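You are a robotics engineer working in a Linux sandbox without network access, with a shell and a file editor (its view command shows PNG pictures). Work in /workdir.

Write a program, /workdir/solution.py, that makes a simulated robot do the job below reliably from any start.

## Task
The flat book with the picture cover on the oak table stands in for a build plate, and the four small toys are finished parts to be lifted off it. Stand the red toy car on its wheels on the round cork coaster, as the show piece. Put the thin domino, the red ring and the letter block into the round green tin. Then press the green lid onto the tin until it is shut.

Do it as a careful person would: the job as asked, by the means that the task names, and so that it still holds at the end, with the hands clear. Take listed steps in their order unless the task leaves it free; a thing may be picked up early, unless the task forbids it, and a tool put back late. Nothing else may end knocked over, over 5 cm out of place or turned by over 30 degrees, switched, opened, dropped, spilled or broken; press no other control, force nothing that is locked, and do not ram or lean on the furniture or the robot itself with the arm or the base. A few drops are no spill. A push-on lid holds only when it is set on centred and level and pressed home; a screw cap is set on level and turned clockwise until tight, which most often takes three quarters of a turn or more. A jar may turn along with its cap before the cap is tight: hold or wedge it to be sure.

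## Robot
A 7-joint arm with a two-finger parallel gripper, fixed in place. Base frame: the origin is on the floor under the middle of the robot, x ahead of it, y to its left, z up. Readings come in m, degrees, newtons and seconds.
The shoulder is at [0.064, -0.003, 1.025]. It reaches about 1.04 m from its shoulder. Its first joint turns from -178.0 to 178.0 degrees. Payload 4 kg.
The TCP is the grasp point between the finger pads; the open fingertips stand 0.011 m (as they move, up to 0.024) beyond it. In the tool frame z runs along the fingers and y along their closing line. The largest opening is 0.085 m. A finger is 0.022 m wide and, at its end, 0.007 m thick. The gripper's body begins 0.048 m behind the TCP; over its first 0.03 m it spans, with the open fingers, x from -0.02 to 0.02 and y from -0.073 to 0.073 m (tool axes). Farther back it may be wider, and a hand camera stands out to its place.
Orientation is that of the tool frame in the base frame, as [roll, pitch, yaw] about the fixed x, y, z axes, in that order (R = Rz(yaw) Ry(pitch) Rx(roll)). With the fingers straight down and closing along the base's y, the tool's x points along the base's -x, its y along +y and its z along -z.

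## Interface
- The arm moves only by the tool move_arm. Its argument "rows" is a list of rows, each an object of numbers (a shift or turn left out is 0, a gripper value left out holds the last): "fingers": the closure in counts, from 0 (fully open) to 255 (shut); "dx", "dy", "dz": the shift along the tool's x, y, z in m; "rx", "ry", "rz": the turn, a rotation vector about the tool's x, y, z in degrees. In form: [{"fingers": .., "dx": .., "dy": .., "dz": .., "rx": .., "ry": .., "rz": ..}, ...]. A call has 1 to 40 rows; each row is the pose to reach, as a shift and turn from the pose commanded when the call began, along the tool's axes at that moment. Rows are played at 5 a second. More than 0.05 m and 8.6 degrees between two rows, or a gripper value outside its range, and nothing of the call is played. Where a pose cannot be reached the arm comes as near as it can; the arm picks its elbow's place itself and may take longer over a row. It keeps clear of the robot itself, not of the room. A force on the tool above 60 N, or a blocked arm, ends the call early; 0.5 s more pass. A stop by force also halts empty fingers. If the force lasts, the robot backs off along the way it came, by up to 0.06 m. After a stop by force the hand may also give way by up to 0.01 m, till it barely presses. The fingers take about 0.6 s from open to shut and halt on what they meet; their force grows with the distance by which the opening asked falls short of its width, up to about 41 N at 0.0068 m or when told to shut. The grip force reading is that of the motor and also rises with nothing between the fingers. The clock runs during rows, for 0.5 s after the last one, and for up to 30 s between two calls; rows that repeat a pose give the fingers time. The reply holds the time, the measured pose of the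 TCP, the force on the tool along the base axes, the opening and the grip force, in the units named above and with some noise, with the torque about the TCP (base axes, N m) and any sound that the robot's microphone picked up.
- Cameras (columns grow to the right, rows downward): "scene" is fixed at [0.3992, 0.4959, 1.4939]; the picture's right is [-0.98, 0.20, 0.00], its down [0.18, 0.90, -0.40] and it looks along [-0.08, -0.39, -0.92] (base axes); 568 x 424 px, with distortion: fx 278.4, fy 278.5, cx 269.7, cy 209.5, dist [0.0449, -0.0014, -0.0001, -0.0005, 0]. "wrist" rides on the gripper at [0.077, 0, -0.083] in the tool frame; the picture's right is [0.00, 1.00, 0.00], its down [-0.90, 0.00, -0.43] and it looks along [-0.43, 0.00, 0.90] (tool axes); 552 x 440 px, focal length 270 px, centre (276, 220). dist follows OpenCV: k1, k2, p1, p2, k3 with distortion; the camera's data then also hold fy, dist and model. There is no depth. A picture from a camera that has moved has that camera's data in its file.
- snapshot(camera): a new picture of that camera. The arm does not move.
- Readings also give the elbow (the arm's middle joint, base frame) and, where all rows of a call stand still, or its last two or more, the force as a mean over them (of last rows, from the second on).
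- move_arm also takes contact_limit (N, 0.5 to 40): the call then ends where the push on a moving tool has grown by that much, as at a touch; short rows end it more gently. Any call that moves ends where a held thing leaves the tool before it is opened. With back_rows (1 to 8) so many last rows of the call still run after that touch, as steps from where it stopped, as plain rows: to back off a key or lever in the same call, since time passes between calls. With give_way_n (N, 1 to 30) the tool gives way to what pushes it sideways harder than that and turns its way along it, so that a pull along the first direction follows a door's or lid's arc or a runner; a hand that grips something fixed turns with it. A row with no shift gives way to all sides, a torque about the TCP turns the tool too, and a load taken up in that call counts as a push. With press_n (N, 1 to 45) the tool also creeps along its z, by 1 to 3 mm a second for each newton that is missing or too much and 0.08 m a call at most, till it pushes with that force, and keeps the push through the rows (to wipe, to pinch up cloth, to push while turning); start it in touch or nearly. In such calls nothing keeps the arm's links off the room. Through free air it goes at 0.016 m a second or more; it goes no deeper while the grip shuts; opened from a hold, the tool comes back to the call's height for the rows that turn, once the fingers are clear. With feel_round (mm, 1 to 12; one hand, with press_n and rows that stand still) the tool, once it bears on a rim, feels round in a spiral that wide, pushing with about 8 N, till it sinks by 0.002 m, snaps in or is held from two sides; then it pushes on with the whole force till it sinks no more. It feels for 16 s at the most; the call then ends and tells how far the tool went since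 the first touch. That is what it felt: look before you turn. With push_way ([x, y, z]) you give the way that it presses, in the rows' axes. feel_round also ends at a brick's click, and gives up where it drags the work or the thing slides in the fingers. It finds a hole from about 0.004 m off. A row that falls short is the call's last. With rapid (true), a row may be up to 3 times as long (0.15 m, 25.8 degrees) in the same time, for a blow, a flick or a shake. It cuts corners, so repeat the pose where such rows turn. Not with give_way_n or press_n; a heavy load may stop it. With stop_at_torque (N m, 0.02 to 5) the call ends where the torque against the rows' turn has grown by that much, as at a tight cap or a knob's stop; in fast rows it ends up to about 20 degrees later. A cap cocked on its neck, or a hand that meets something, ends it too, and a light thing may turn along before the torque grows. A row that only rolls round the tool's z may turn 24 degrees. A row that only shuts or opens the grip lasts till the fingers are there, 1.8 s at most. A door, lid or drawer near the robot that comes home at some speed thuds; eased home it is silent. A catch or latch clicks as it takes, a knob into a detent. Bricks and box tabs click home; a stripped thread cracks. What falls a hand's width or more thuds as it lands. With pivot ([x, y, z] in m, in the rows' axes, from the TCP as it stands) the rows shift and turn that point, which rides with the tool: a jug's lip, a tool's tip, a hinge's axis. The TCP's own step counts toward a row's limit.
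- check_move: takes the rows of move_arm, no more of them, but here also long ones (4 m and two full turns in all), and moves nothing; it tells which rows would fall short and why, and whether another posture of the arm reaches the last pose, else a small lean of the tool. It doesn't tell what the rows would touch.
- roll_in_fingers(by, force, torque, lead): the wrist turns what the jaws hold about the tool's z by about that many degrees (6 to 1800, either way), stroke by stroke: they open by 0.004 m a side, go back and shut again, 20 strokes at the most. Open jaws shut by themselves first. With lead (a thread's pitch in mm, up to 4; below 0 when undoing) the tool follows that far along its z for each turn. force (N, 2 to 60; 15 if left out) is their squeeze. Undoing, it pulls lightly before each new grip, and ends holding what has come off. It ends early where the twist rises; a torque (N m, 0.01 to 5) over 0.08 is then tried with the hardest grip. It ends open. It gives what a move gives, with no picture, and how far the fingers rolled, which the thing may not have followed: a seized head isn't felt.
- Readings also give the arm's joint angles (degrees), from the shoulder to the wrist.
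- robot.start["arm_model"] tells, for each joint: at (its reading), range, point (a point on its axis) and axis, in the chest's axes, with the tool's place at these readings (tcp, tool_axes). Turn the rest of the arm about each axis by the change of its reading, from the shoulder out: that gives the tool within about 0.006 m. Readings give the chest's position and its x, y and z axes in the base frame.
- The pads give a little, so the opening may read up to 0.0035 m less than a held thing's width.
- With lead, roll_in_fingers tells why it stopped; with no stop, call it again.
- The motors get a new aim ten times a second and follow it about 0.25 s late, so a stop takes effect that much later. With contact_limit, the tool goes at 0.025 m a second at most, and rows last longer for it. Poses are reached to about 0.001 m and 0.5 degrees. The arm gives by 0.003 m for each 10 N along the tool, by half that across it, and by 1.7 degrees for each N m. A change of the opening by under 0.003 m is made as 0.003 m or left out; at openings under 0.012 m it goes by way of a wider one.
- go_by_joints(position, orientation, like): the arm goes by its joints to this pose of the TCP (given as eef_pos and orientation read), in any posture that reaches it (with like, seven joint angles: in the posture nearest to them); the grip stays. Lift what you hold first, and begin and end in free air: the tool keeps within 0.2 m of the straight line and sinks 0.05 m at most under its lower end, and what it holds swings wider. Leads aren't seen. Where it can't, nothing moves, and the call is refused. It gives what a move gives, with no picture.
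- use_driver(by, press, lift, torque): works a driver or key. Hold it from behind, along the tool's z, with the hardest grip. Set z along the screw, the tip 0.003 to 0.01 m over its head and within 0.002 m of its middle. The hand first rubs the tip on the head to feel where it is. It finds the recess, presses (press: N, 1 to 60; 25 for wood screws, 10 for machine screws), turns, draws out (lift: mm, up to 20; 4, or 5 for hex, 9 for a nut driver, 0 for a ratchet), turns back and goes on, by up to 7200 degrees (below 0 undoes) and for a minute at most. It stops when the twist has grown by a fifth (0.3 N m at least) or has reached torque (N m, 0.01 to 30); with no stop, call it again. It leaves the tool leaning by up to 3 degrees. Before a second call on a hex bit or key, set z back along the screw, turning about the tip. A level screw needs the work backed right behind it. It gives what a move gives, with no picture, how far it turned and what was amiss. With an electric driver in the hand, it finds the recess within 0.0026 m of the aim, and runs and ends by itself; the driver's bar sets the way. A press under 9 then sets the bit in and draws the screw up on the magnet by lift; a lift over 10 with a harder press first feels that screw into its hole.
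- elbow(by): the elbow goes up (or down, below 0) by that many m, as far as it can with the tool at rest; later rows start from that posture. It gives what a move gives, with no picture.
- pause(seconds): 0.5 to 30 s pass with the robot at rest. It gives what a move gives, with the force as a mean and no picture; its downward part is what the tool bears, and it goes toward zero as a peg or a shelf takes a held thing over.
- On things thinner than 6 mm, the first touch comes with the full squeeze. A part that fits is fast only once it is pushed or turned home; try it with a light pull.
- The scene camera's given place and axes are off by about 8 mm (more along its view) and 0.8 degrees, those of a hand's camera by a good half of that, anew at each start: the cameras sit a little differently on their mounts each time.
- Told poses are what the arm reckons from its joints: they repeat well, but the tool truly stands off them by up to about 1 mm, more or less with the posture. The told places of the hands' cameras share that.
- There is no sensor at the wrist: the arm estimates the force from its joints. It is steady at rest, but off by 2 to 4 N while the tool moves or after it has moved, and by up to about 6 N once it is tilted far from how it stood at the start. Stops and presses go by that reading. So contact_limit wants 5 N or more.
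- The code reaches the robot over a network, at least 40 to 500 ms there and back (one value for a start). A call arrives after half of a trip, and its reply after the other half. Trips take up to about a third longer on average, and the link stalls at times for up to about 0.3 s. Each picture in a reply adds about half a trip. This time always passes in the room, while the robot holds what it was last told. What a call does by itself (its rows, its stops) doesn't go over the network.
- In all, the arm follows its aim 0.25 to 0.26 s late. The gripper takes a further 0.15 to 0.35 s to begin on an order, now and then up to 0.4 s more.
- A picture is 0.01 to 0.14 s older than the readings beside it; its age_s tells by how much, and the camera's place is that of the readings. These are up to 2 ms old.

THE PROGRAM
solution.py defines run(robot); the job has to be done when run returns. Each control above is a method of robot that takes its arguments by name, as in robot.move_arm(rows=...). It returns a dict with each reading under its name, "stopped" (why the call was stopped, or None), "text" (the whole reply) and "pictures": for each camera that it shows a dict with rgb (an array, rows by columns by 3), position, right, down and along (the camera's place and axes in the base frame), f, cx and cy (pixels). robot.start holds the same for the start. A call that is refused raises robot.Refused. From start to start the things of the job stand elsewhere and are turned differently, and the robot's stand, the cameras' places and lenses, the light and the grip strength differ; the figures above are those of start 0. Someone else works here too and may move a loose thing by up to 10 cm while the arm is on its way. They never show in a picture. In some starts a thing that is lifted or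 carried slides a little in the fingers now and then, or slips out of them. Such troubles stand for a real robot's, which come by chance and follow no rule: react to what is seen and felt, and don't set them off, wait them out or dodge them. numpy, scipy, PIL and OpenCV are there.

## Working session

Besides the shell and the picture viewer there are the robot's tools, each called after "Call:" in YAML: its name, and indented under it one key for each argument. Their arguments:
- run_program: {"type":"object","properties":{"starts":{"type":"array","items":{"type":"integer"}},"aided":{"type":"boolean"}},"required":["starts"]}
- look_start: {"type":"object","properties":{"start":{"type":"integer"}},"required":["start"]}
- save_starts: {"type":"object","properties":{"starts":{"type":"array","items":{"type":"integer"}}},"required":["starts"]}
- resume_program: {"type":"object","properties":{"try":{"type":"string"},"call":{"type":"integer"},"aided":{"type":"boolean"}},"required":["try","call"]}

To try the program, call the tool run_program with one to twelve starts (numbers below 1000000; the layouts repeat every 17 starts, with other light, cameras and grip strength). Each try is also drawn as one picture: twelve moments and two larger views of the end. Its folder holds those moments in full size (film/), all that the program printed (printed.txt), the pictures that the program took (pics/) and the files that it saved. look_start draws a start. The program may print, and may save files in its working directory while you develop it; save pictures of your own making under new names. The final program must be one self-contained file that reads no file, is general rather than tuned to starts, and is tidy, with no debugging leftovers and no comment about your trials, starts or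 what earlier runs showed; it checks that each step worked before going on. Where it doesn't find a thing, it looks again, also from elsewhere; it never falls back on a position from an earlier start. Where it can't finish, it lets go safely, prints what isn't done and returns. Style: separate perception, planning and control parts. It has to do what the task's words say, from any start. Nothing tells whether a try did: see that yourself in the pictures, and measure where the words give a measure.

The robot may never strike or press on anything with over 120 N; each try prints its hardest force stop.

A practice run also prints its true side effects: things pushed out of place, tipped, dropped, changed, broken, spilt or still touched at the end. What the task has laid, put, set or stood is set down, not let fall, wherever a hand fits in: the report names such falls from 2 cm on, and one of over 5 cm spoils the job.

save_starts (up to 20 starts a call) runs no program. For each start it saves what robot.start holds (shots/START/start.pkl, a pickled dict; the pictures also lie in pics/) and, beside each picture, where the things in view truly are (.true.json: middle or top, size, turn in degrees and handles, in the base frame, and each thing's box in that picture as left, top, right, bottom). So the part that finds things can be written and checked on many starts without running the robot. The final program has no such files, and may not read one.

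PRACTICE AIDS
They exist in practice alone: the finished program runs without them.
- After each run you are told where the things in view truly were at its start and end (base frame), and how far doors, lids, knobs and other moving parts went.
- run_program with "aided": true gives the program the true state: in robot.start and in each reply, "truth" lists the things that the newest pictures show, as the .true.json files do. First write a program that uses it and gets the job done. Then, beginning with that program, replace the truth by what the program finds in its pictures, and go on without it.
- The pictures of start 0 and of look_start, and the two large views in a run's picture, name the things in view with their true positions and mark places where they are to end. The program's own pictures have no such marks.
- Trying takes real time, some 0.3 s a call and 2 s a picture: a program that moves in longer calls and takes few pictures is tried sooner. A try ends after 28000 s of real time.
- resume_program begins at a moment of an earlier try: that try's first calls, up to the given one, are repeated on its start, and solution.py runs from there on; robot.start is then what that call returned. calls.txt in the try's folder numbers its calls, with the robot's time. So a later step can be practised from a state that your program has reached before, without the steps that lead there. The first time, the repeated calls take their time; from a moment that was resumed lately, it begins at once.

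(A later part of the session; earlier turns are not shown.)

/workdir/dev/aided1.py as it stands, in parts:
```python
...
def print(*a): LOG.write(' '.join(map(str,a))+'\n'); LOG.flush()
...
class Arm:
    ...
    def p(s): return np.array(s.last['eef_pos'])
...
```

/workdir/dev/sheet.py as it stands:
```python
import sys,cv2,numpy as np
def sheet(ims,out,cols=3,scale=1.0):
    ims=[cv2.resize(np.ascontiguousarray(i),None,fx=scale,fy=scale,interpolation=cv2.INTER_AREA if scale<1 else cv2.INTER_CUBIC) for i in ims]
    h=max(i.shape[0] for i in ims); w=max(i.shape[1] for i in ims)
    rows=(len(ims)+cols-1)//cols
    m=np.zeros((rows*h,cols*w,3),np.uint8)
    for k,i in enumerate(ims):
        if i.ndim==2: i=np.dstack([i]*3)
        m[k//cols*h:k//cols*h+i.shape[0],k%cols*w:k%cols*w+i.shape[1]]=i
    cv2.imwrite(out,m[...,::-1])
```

View /workdir/dev/v.png

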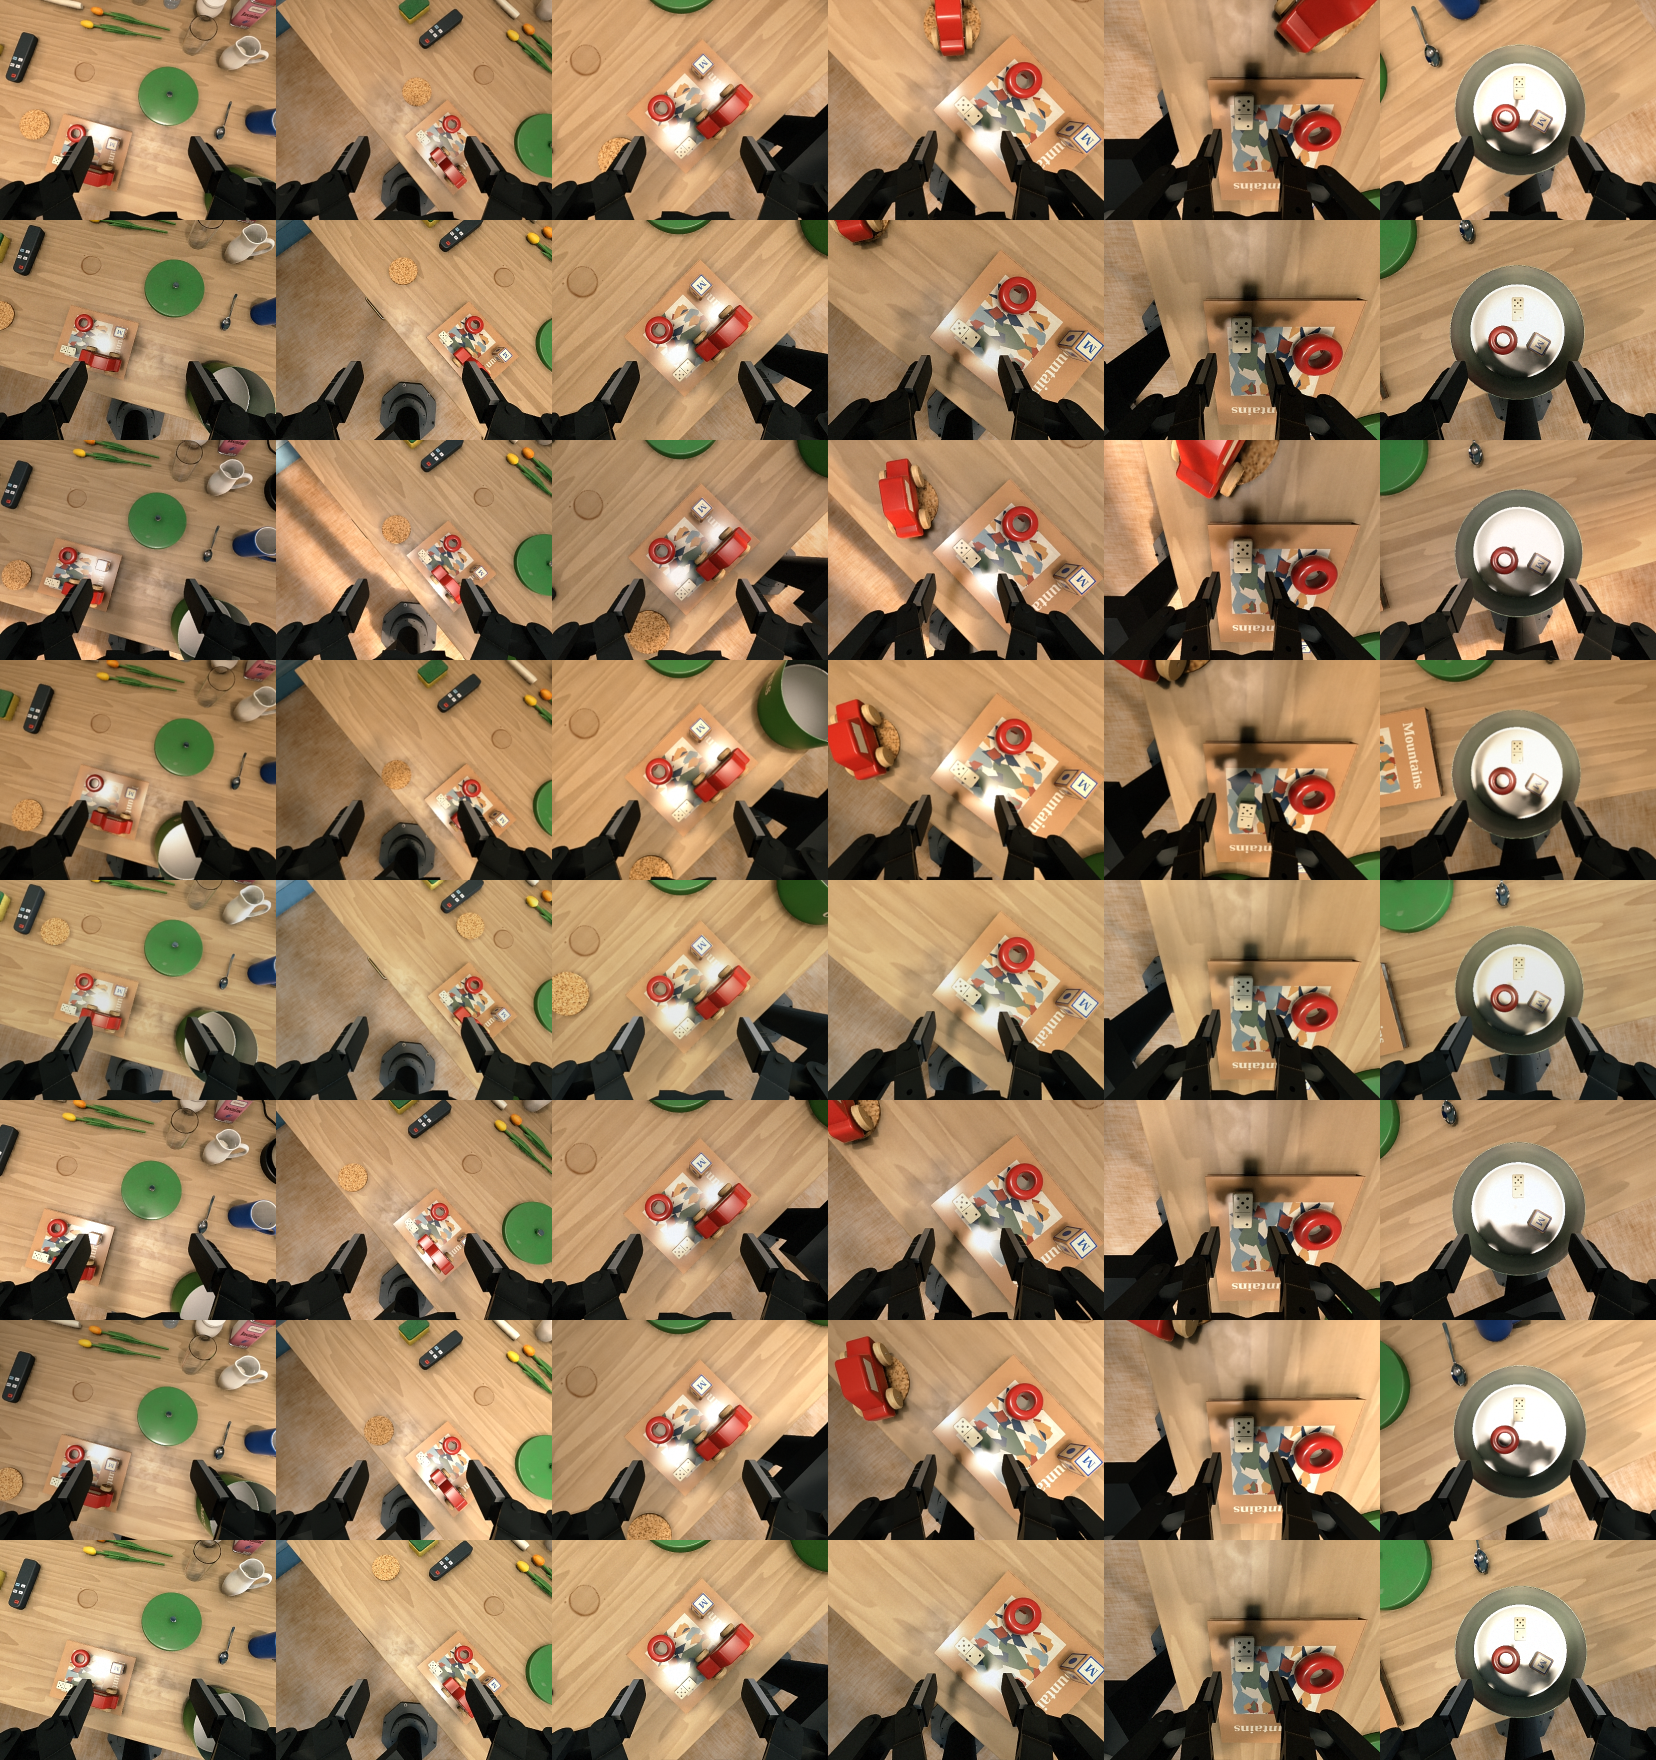

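```bash
cd /workdir; cat > dev/cam.py <<'E'
import itertools
import cv2
import numpy as np
from scipy.optimize import least_squares
from scipy.spatial.transform import Rotation

def fingertip_reach(opening):
    swing = 0.0376 - (0.085 - opening) / 2
    return 0.011 + 0.92 * (np.sqrt(0.0571 ** 2 - swing ** 2) - 0.043)

class View:
    def __init__(self, picture, state, mount=np.zeros(6)):
        self.rgb = np.asarray(picture["rgb"])
        self.told_position = np.array(picture["position"], float)
        told = np.column_stack([picture["right"], picture["down"], picture["along"]])
        self.told_axes = Rotation.from_matrix(told).as_matrix()
        self.focal = np.array([picture["f"], picture.get("fy", picture["f"])])
        self.middle = np.array([picture["cx"], picture["cy"]])
        self.tcp=np.array(state['eef_pos']); self.tool=Rotation.from_euler('xyz',state['orientation'],degrees=True).as_matrix(); self.opening=state['width']
        self.remount(mount)
    def remount(self, mount):
        self.position = self.told_position + self.told_axes @ mount[:3]
        self.axes = self.told_axes @ Rotation.from_rotvec(mount[3:]).as_matrix()
    def project(self, points):
        local = (np.asarray(points) - self.position) @ self.axes
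        return local[..., :2] / np.maximum(local[..., 2:], 1e-3) * self.focal + self.middle
    def on_level(self, pixels, z):
        flat = (np.asarray(pixels, float) - self.middle) / self.focal
        rays = np.concatenate([flat, np.ones_like(flat[..., :1])], -1) @ self.axes.T
        return self.position + rays * ((z - self.position[2]) / np.minimum(rays[..., 2], -0.05))[..., None]
    def free(self):
        m=np.ones(self.rgb.shape[:2],np.uint8)
        h=self.opening/2; t=fingertip_reach(self.opening)
        for s in(-1,1):
            for part in ([(0.0125,h-0.001,t+0.001),(0.0125,h+0.009,t+0.001),(0.0125,h-0.001,t-0.04),(0.0125,h+0.017,t-0.035)],
                         [(0.016,h-0.003,t-0.036),(0.016,h+0.036,t-0.045),(0.02,0.0,-0.05),(0.02,0.075,-0.06),(0.02,0.0,-0.08)]):
                P=np.array([(k*x,s*y,z) for x,y,z in part for k in(-1,1)])
                px=self.project(self.tcp+P@self.tool.T)
                cv2.fillConvexPoly(m,cv2.convexHull(np.round(np.clip(px,-5000,5000)).astype(np.int32)),0)
        return m

def calibrate(views,verbose=False):
    sift=cv2.SIFT_create(nfeatures=1500,contrastThreshold=0.015)
    F=[]
    for v in views:
        v.remount(np.zeros(6))
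        k,d=sift.detectAndCompute(cv2.cvtColor(v.rgb,cv2.COLOR_RGB2GRAY),cv2.erode(v.free(),np.ones((15,15),np.uint8)))
        F.append((np.array([p.pt for p in k])-0.25,d))
    pairs=[]
    for i,j in itertools.combinations(range(len(views)),2):
        m=[a for a,b in cv2.BFMatcher().knnMatch(F[i][1],F[j][1],k=2) if a.distance<0.8*b.distance]
        if not m: continue
        a=F[i][0][[x.queryIdx for x in m]]; b=F[j][0][[x.trainIdx for x in m]]
        z,gap=meet(views[i],a,views[j],b)
        ok=(np.linalg.norm(gap,axis=1)<0.02)&(abs(z-0.77)<0.06)
        if ok.sum()>=8: pairs.append([views[i],a[ok],views[j],b[ok]])
    def res(x,levels=None):
        for v in views: v.remount(x[:6])
        out=[]
        for k,(v,a,w,b) in enumerate(pairs):
            z,gap=meet(v,a,w,b); wt=min(1,np.sqrt(40/len(a)))
            if levels is None: out.append(gap.ravel()/0.001*wt)
            else:
                zz=x[6]+levels[k]*x[7]
                out.append((v.on_level(a,zz)-w.on_level(b,zz))[:,:2].ravel()/0.001*wt)
        return np.concatenate(out+[x[:3]/0.004,x[3:6]/0.008])
    x=least_squares(res,np.zeros(6),loss='cauchy',x_scale=0.001).x; res(x)
    Z=[meet(*p)[0] for p in pairs]
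    if verbose: print(np.round(x*1000,1),[len(z) for z in Z],np.histogram(np.concatenate(Z),np.arange(0.75,0.786,0.002))[0])
    x0=x.copy()
    x=np.r_[x,0.76,0.015]
    for it in range(2):
        lv=[(z>x[6]+x[7]/2)*1.0 for z in Z]
        x=least_squares(res,x,args=(lv,),loss='cauchy',x_scale=0.001).x; res(x); Z=[meet(*p)[0] for p in pairs]
    if verbose: print(np.round(x*1000,1))
    return x0,x
def meet(v,a,w,b):
    d0=(v.on_level(a,0.0)-w.on_level(b,0.0))[:,:2]; d1=(v.on_level(a,1.0)-w.on_level(b,1.0))[:,:2]-d0
    z=-np.sum(d0*d1,1)/np.sum(d1*d1,1)
    return z,d0+z[:,None]*d1
E
cat > dev/t_cal.py <<'E'
import pickle,sys,glob,time; sys.path.insert(0,'dev')
from cam import *
M={}
for f in sorted(glob.glob('runs/00[45]*/log.pkl')):
    L=pickle.load(open(f,'rb')); t=time.time()
    V=[View(l['pictures']['wrist'],l['state']) for l in L[:7]]
    print(f); M[f]=calibrate(V,True)
pickle.dump(M,open('dev/mounts.pkl','wb'))
E
python3 dev/t_cal.py
```

```text
runs/004_start0/log.pkl
[ 3.6  1.1 10.7 -6.3 -0.2 -4. ] [40, 43, 29, 17, 15, 12, 125, 58, 58, 133, 35, 111, 50, 104, 55, 57, 75, 71, 77, 34, 59] [ 10  15  23  55 180 118  77 199  21  13  14  97 160  51   8  37  48   5]
[ 3.200e+00  9.000e-01  9.400e+00 -7.000e+00  5.000e-01 -3.900e+00
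  7.624e+02  1.290e+01]
runs/005_start1/log.pkl
[-1.7 -1.3 -2.8 -3.1 -5.9 -2.6] [35, 11, 87, 31, 32, 112, 48, 30, 73, 35, 39, 80, 49, 66, 50, 55] [ 10   6  12  27  72  89  38  89 122  15  10  34  90  32  12  15  28  31]
[ -1.8  -1.6  -3.2  -4.2  -6.   -3.2 763.7  12.1]
runs/005_start2/log.pkl
[ 1.5 -4.8  2.5 -3.6 -2.1  0.5] [18, 11, 67, 45, 11, 60, 25, 55, 15, 42, 28, 28, 54, 30, 18, 15, 35] [ 2  7 13 14 36 70 54 19 24 12 21  8 36 24 10 21 39 39]
[  1.7  -5.    3.3  -3.9  -2.4   0.  760.9  21.6]
runs/005_start3/log.pkl
[ 1.1 -3.8 -7.5  3.  -8.3  3. ] [28, 8, 86, 31, 39, 90, 26, 51, 44, 89, 39, 31, 61, 47, 75, 41, 45] [  5  10  15  24  68  66  42 125  46  13  16  45 114  39  18  32  34  25]
[  1.2  -3.7  -7.7   3.3  -8.7   1.7 763.9  11.9]
runs/005_start4/log.pkl
[ 3.4 -4.5 -3.6  2.2 -1.7 -4.3] [37, 8, 17, 8, 103, 35, 48, 129, 57, 20, 78, 23, 36, 30, 56, 60, 21, 40] [  7   7  14  51 113  64  63 133  18  12  11  32  64  28   8  18  31  17]
[  3.3  -4.5  -5.2   1.9  -1.3  -4.2 762.7  15.2]
runs/005_start5/log.pkl
[-1.  -3.  -5.2 -6.5  1.8 -8. ] [44, 16, 19, 144, 94, 27, 143, 43, 117, 28, 113, 57, 38, 134, 108, 38, 32, 96] [  7  15  24  40 122 142  69 176 122  38  17  69 128  36  22  29  45  36]
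[ -0.8  -3.   -3.4  -7.4   0.9  -8.7 759.7  14.6]
runs/005_start6/log.pkl
[-2.4  1.   2.1 -3.1 10.5  1.5] [27, 55, 39, 9, 36, 16, 53, 17, 65, 26, 35, 48, 43, 25, 23, 47] [ 7 13 21 43 90 49 25 14  9  5  8 63 58  8  7 19 32  2]
[ -2.2   0.9   2.9  -3.5  10.    0.8 758.4  16. ]
runs/005_start7/log.pkl
[-2.5 -3.8  1.3 -3.3  0.4  3.2] [35, 9, 14, 89, 29, 33, 84, 59, 24, 93, 31, 42, 58, 53, 51, 29, 69] [  2   7  20  28 119 157  33  76  23   7   9  26 107  23   9  16  21  29]
[ -2.8  -4.1   1.5  -4.8   0.8   3.4 760.6  14.5]
runs/005_start8/log.pkl
[-1.3 -3.6  1.1 -5.6 -7.5  6.4] [26, 13, 13, 61, 39, 20, 69, 23, 52, 49, 31, 35, 54, 28, 20, 17, 59] [ 12  12  35  59 101  49  31  20  15  14  13  24  21  10   9  26  35   7]
[-8.00e-01 -4.20e+00  7.00e-01 -6.50e+00 -8.10e+00  6.60e+00  7.59e+02
  2.30e+01]
```

```bash
cd /workdir; python3 - <<'E'
s=open('dev/cam.py').read()
a=s.index("    def res(x,levels=None):"); b=s.index("def meet(")
s=s[:a]+'''    LV=np.array([0.76,0.766,0.775])
    def res(x,levels=None):
        for v in views: v.remount(x[:6])
        out=[]
        for k,(v,a,w,b) in enumerate(pairs):
            wt=min(1,np.sqrt(40/len(a)))
            if levels is None: out.append(meet(v,a,w,b)[1].ravel()/0.001*wt)
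            else:
                zz,ok=levels[k]
                out.append((v.on_level(a,zz)-w.on_level(b,zz))[ok,:2].ravel()/0.001*wt)
        return np.concatenate(out+[x[:3]/0.004,x[3:6]/0.008])
    x=least_squares(res,np.zeros(6),loss='cauchy',x_scale=0.001).x; res(x)
    x0=x.copy()
    Z=np.concatenate([meet(*p)[0] for p in pairs])
    sh=np.arange(-0.01,0.01,0.0005)
    sc=[np.exp(-0.5*((Z[:,None]-d-LV[[0,2]])/0.0015)**2).sum() for d in sh]
    x[2]+=sh[np.argmax(sc)]
    for it in range(3):
        res(x); lv=[]
        for p in pairs:
            z=meet(*p)[0]; zz=LV[np.argmin(abs(z[:,None]-LV),1)]; lv.append((zz,abs(z-zz)<0.005))
        x=least_squares(res,x,args=(lv,),loss='cauchy',x_scale=0.001).x
    res(x)
    if verbose: print(np.round(x0*1000,1),np.round(x*1000,1),len(Z))
    return x
'''+s[b:]
open('dev/cam.py','w').write(s)
E
cat > dev/t_cal.py <<'E'
import pickle,sys,glob,time; sys.path.insert(0,'dev')
from cam import *
np.set_printoptions(suppress=True,linewidth=200)
M={}
for f in sorted(glob.glob('runs/00[45]*/log.pkl')):
    L=pickle.load(open(f,'rb')); t=time.time()
    V=[View(l['pictures']['wrist'],l['state']) for l in L[:6]]
    print(f); a=calibrate(V,True)
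    V=[View(L[i]['pictures']['wrist'],L[i]['state']) for i in (0,1,2,3,4,5,6,7,10,13,14,15,20,21,26,27,33)]
    M[f]=calibrate(V,True)
pickle.dump(M,open('dev/mounts.pkl','wb'))
E
python3 dev/t_cal.py
```

```text
runs/004_start0/log.pkl
[ 3.6  1.  10.6 -6.5 -0.2 -4. ] [ 3.8  1.3  9.6 -5.7 -0.4 -3.8] 992
[ 3.4  1.3 10.7 -6.1  0.3 -3.7] [ 3.5  1.5 10.1 -5.6 -0.1 -3.9] 5009
runs/005_start1/log.pkl
[-1.7 -0.9 -2.7 -2.3 -6.  -2.6] [-1.6 -2.6  0.7 -7.3 -6.8 -3.1] 644
[-2.  -1.9 -2.5 -5.1 -5.1 -2.4] [-2.1 -1.7 -2.8 -4.6 -4.9 -2.3] 3822
runs/005_start2/log.pkl
[ 1.5 -4.7  2.9 -3.4 -2.1  0.4] [ 1.2 -4.4  3.6 -2.9 -1.7  0.2] 424
[ 1.4 -4.6  2.9 -3.1 -1.8  1. ] [ 1.4 -4.5  3.4 -3.  -2.   0.6] 1965
runs/005_start3/log.pkl
[ 1.1 -3.3 -7.4  4.1 -8.4  3.1] [ 1.3 -4.4 -3.   0.8 -9.1  1.4] 633
[ 1.2 -3.9 -7.1  3.  -8.7  2.6] [ 1.3 -3.5 -7.5  4.3 -9.   2.1] 3784
runs/005_start4/log.pkl
[ 3.4 -4.5 -3.6  2.2 -1.8 -4.4] [ 2.  -5.2 -0.1 -1.1  1.7 -3.1] 666
[ 3.3 -4.7 -3.7  1.7 -1.5 -3.9] [ 3.4 -4.3 -4.5  2.9 -1.8 -4.5] 3339
runs/005_start5/log.pkl
[-1.2 -2.3 -4.4 -5.2  1.7 -8.1] [-1.2 -2.2 -5.3 -4.9  1.9 -8.1] 955
[-1.2 -3.1 -4.  -7.3  2.1 -8.1] [-1.2 -2.9 -5.1 -6.7  2.3 -7.9] 4840
runs/005_start6/log.pkl
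[-2.3  1.2  1.9 -2.6 10.2  1.3] [-2.   1.5  1.3 -1.6  9.7  0.5] 409
[-2.7  1.1  2.4 -3.  11.3  2.1] [-2.6  1.4  1.2 -2.1 11.1  1.7] 2317
runs/005_start7/log.pkl
[-2.5 -3.9  1.2 -3.5  0.4  3.2] [-2.6 -3.7  1.3 -3.1  0.6  3.3] 620
[-2.7 -4.   1.8 -4.1  0.9  3.6] [-2.6 -3.9  1.6 -3.8  0.6  3.5] 3532
runs/005_start8/log.pkl
[-1.3 -3.7  1.7 -5.8 -7.5  6.4] [-1.1 -3.7 -0.2 -5.5 -7.7  6.2] 451
[-1.3 -3.5  0.5 -5.3 -7.4  6.7] [-1.3 -3.5 -0.3 -5.  -7.4  6.4] 2097
```

```bash
cd /workdir; python3 - <<'E'
s=open('dev/cam.py').read()
a=s.index("    Z=np.concatenate([meet(*p)[0] for p in pairs])"); b=s.index("def meet(")
s=s[:a]+"    return x\n"+s[b:]
open('dev/cam.py','w').write(s)
E
python3 dev/t_cal.py >/dev/null; python3 - <<'E'
import pickle,sys,glob,cv2,numpy as np; sys.path.insert(0,'dev')
from sheet import sheet
from cam import *
M=pickle.load(open('dev/mounts.pkl','rb'))
def rect(l,m,c,u,v,half):
    V=View(l['pictures']['wrist'],l['state'],m); g=np.linspace(-half,half,400); a,b=np.meshgrid(g,g)
    px=V.project(np.array(c)+a[...,None]*np.array(u)+b[...,None]*np.array(v)).astype(np.float32)
    im=cv2.remap(V.rgb,px[...,0],px[...,1],cv2.INTER_CUBIC)
    for k in np.arange(-0.07,0.071,0.01):
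        q=int(round((k+half)/2/half*399)); cv2.line(im,(q,0),(q,8+8*(abs(k)<1e-6)),(0,255,255)); cv2.line(im,(0,q),(8+8*(abs(k)<1e-6),q),(0,255,255))
    return im
E=pickle.load(open('runs/003_start0/explore0.pkl','rb')); L=pickle.load(open('runs/005_start8/log.pkl','rb'))
m0=M['runs/004_start0/log.pkl']; m8=M['runs/005_start8/log.pkl']
X=(1,0,0);Y=(0,1,0);D=(0,0,-1);nY=(0,-1,0)
ims=[rect(E[2],m0,(0.525,0.19,0.809),Y,X,0.03),rect(L[27],m8,(0.542,0.19,0.792),Y,D,0.03),rect(L[14],m8,(0.525,0.207,0.792),X,D,0.03),rect(L[6],m8,(0.43,0.335,0.783),Y,X,0.03),
rect(E[2],m0,(0.525,0.31,0.786),Y,X,0.035),rect(E[11],m0,(0.448,0.225,0.811),Y,D,0.07),rect(L[6],m8,(0.43,0.225,0.837),Y,X,0.07)]
V=View(L[15]['pictures']['wrist'],L[15]['state'],m8); im=V.rgb.copy(); im[V.free()==0]//=2; im[...,2][V.free()==0]+=100; ims.append(cv2.resize(im,(400,319)))
sheet(ims,'dev/v.png',4)
E
```

```text
(no output)
```

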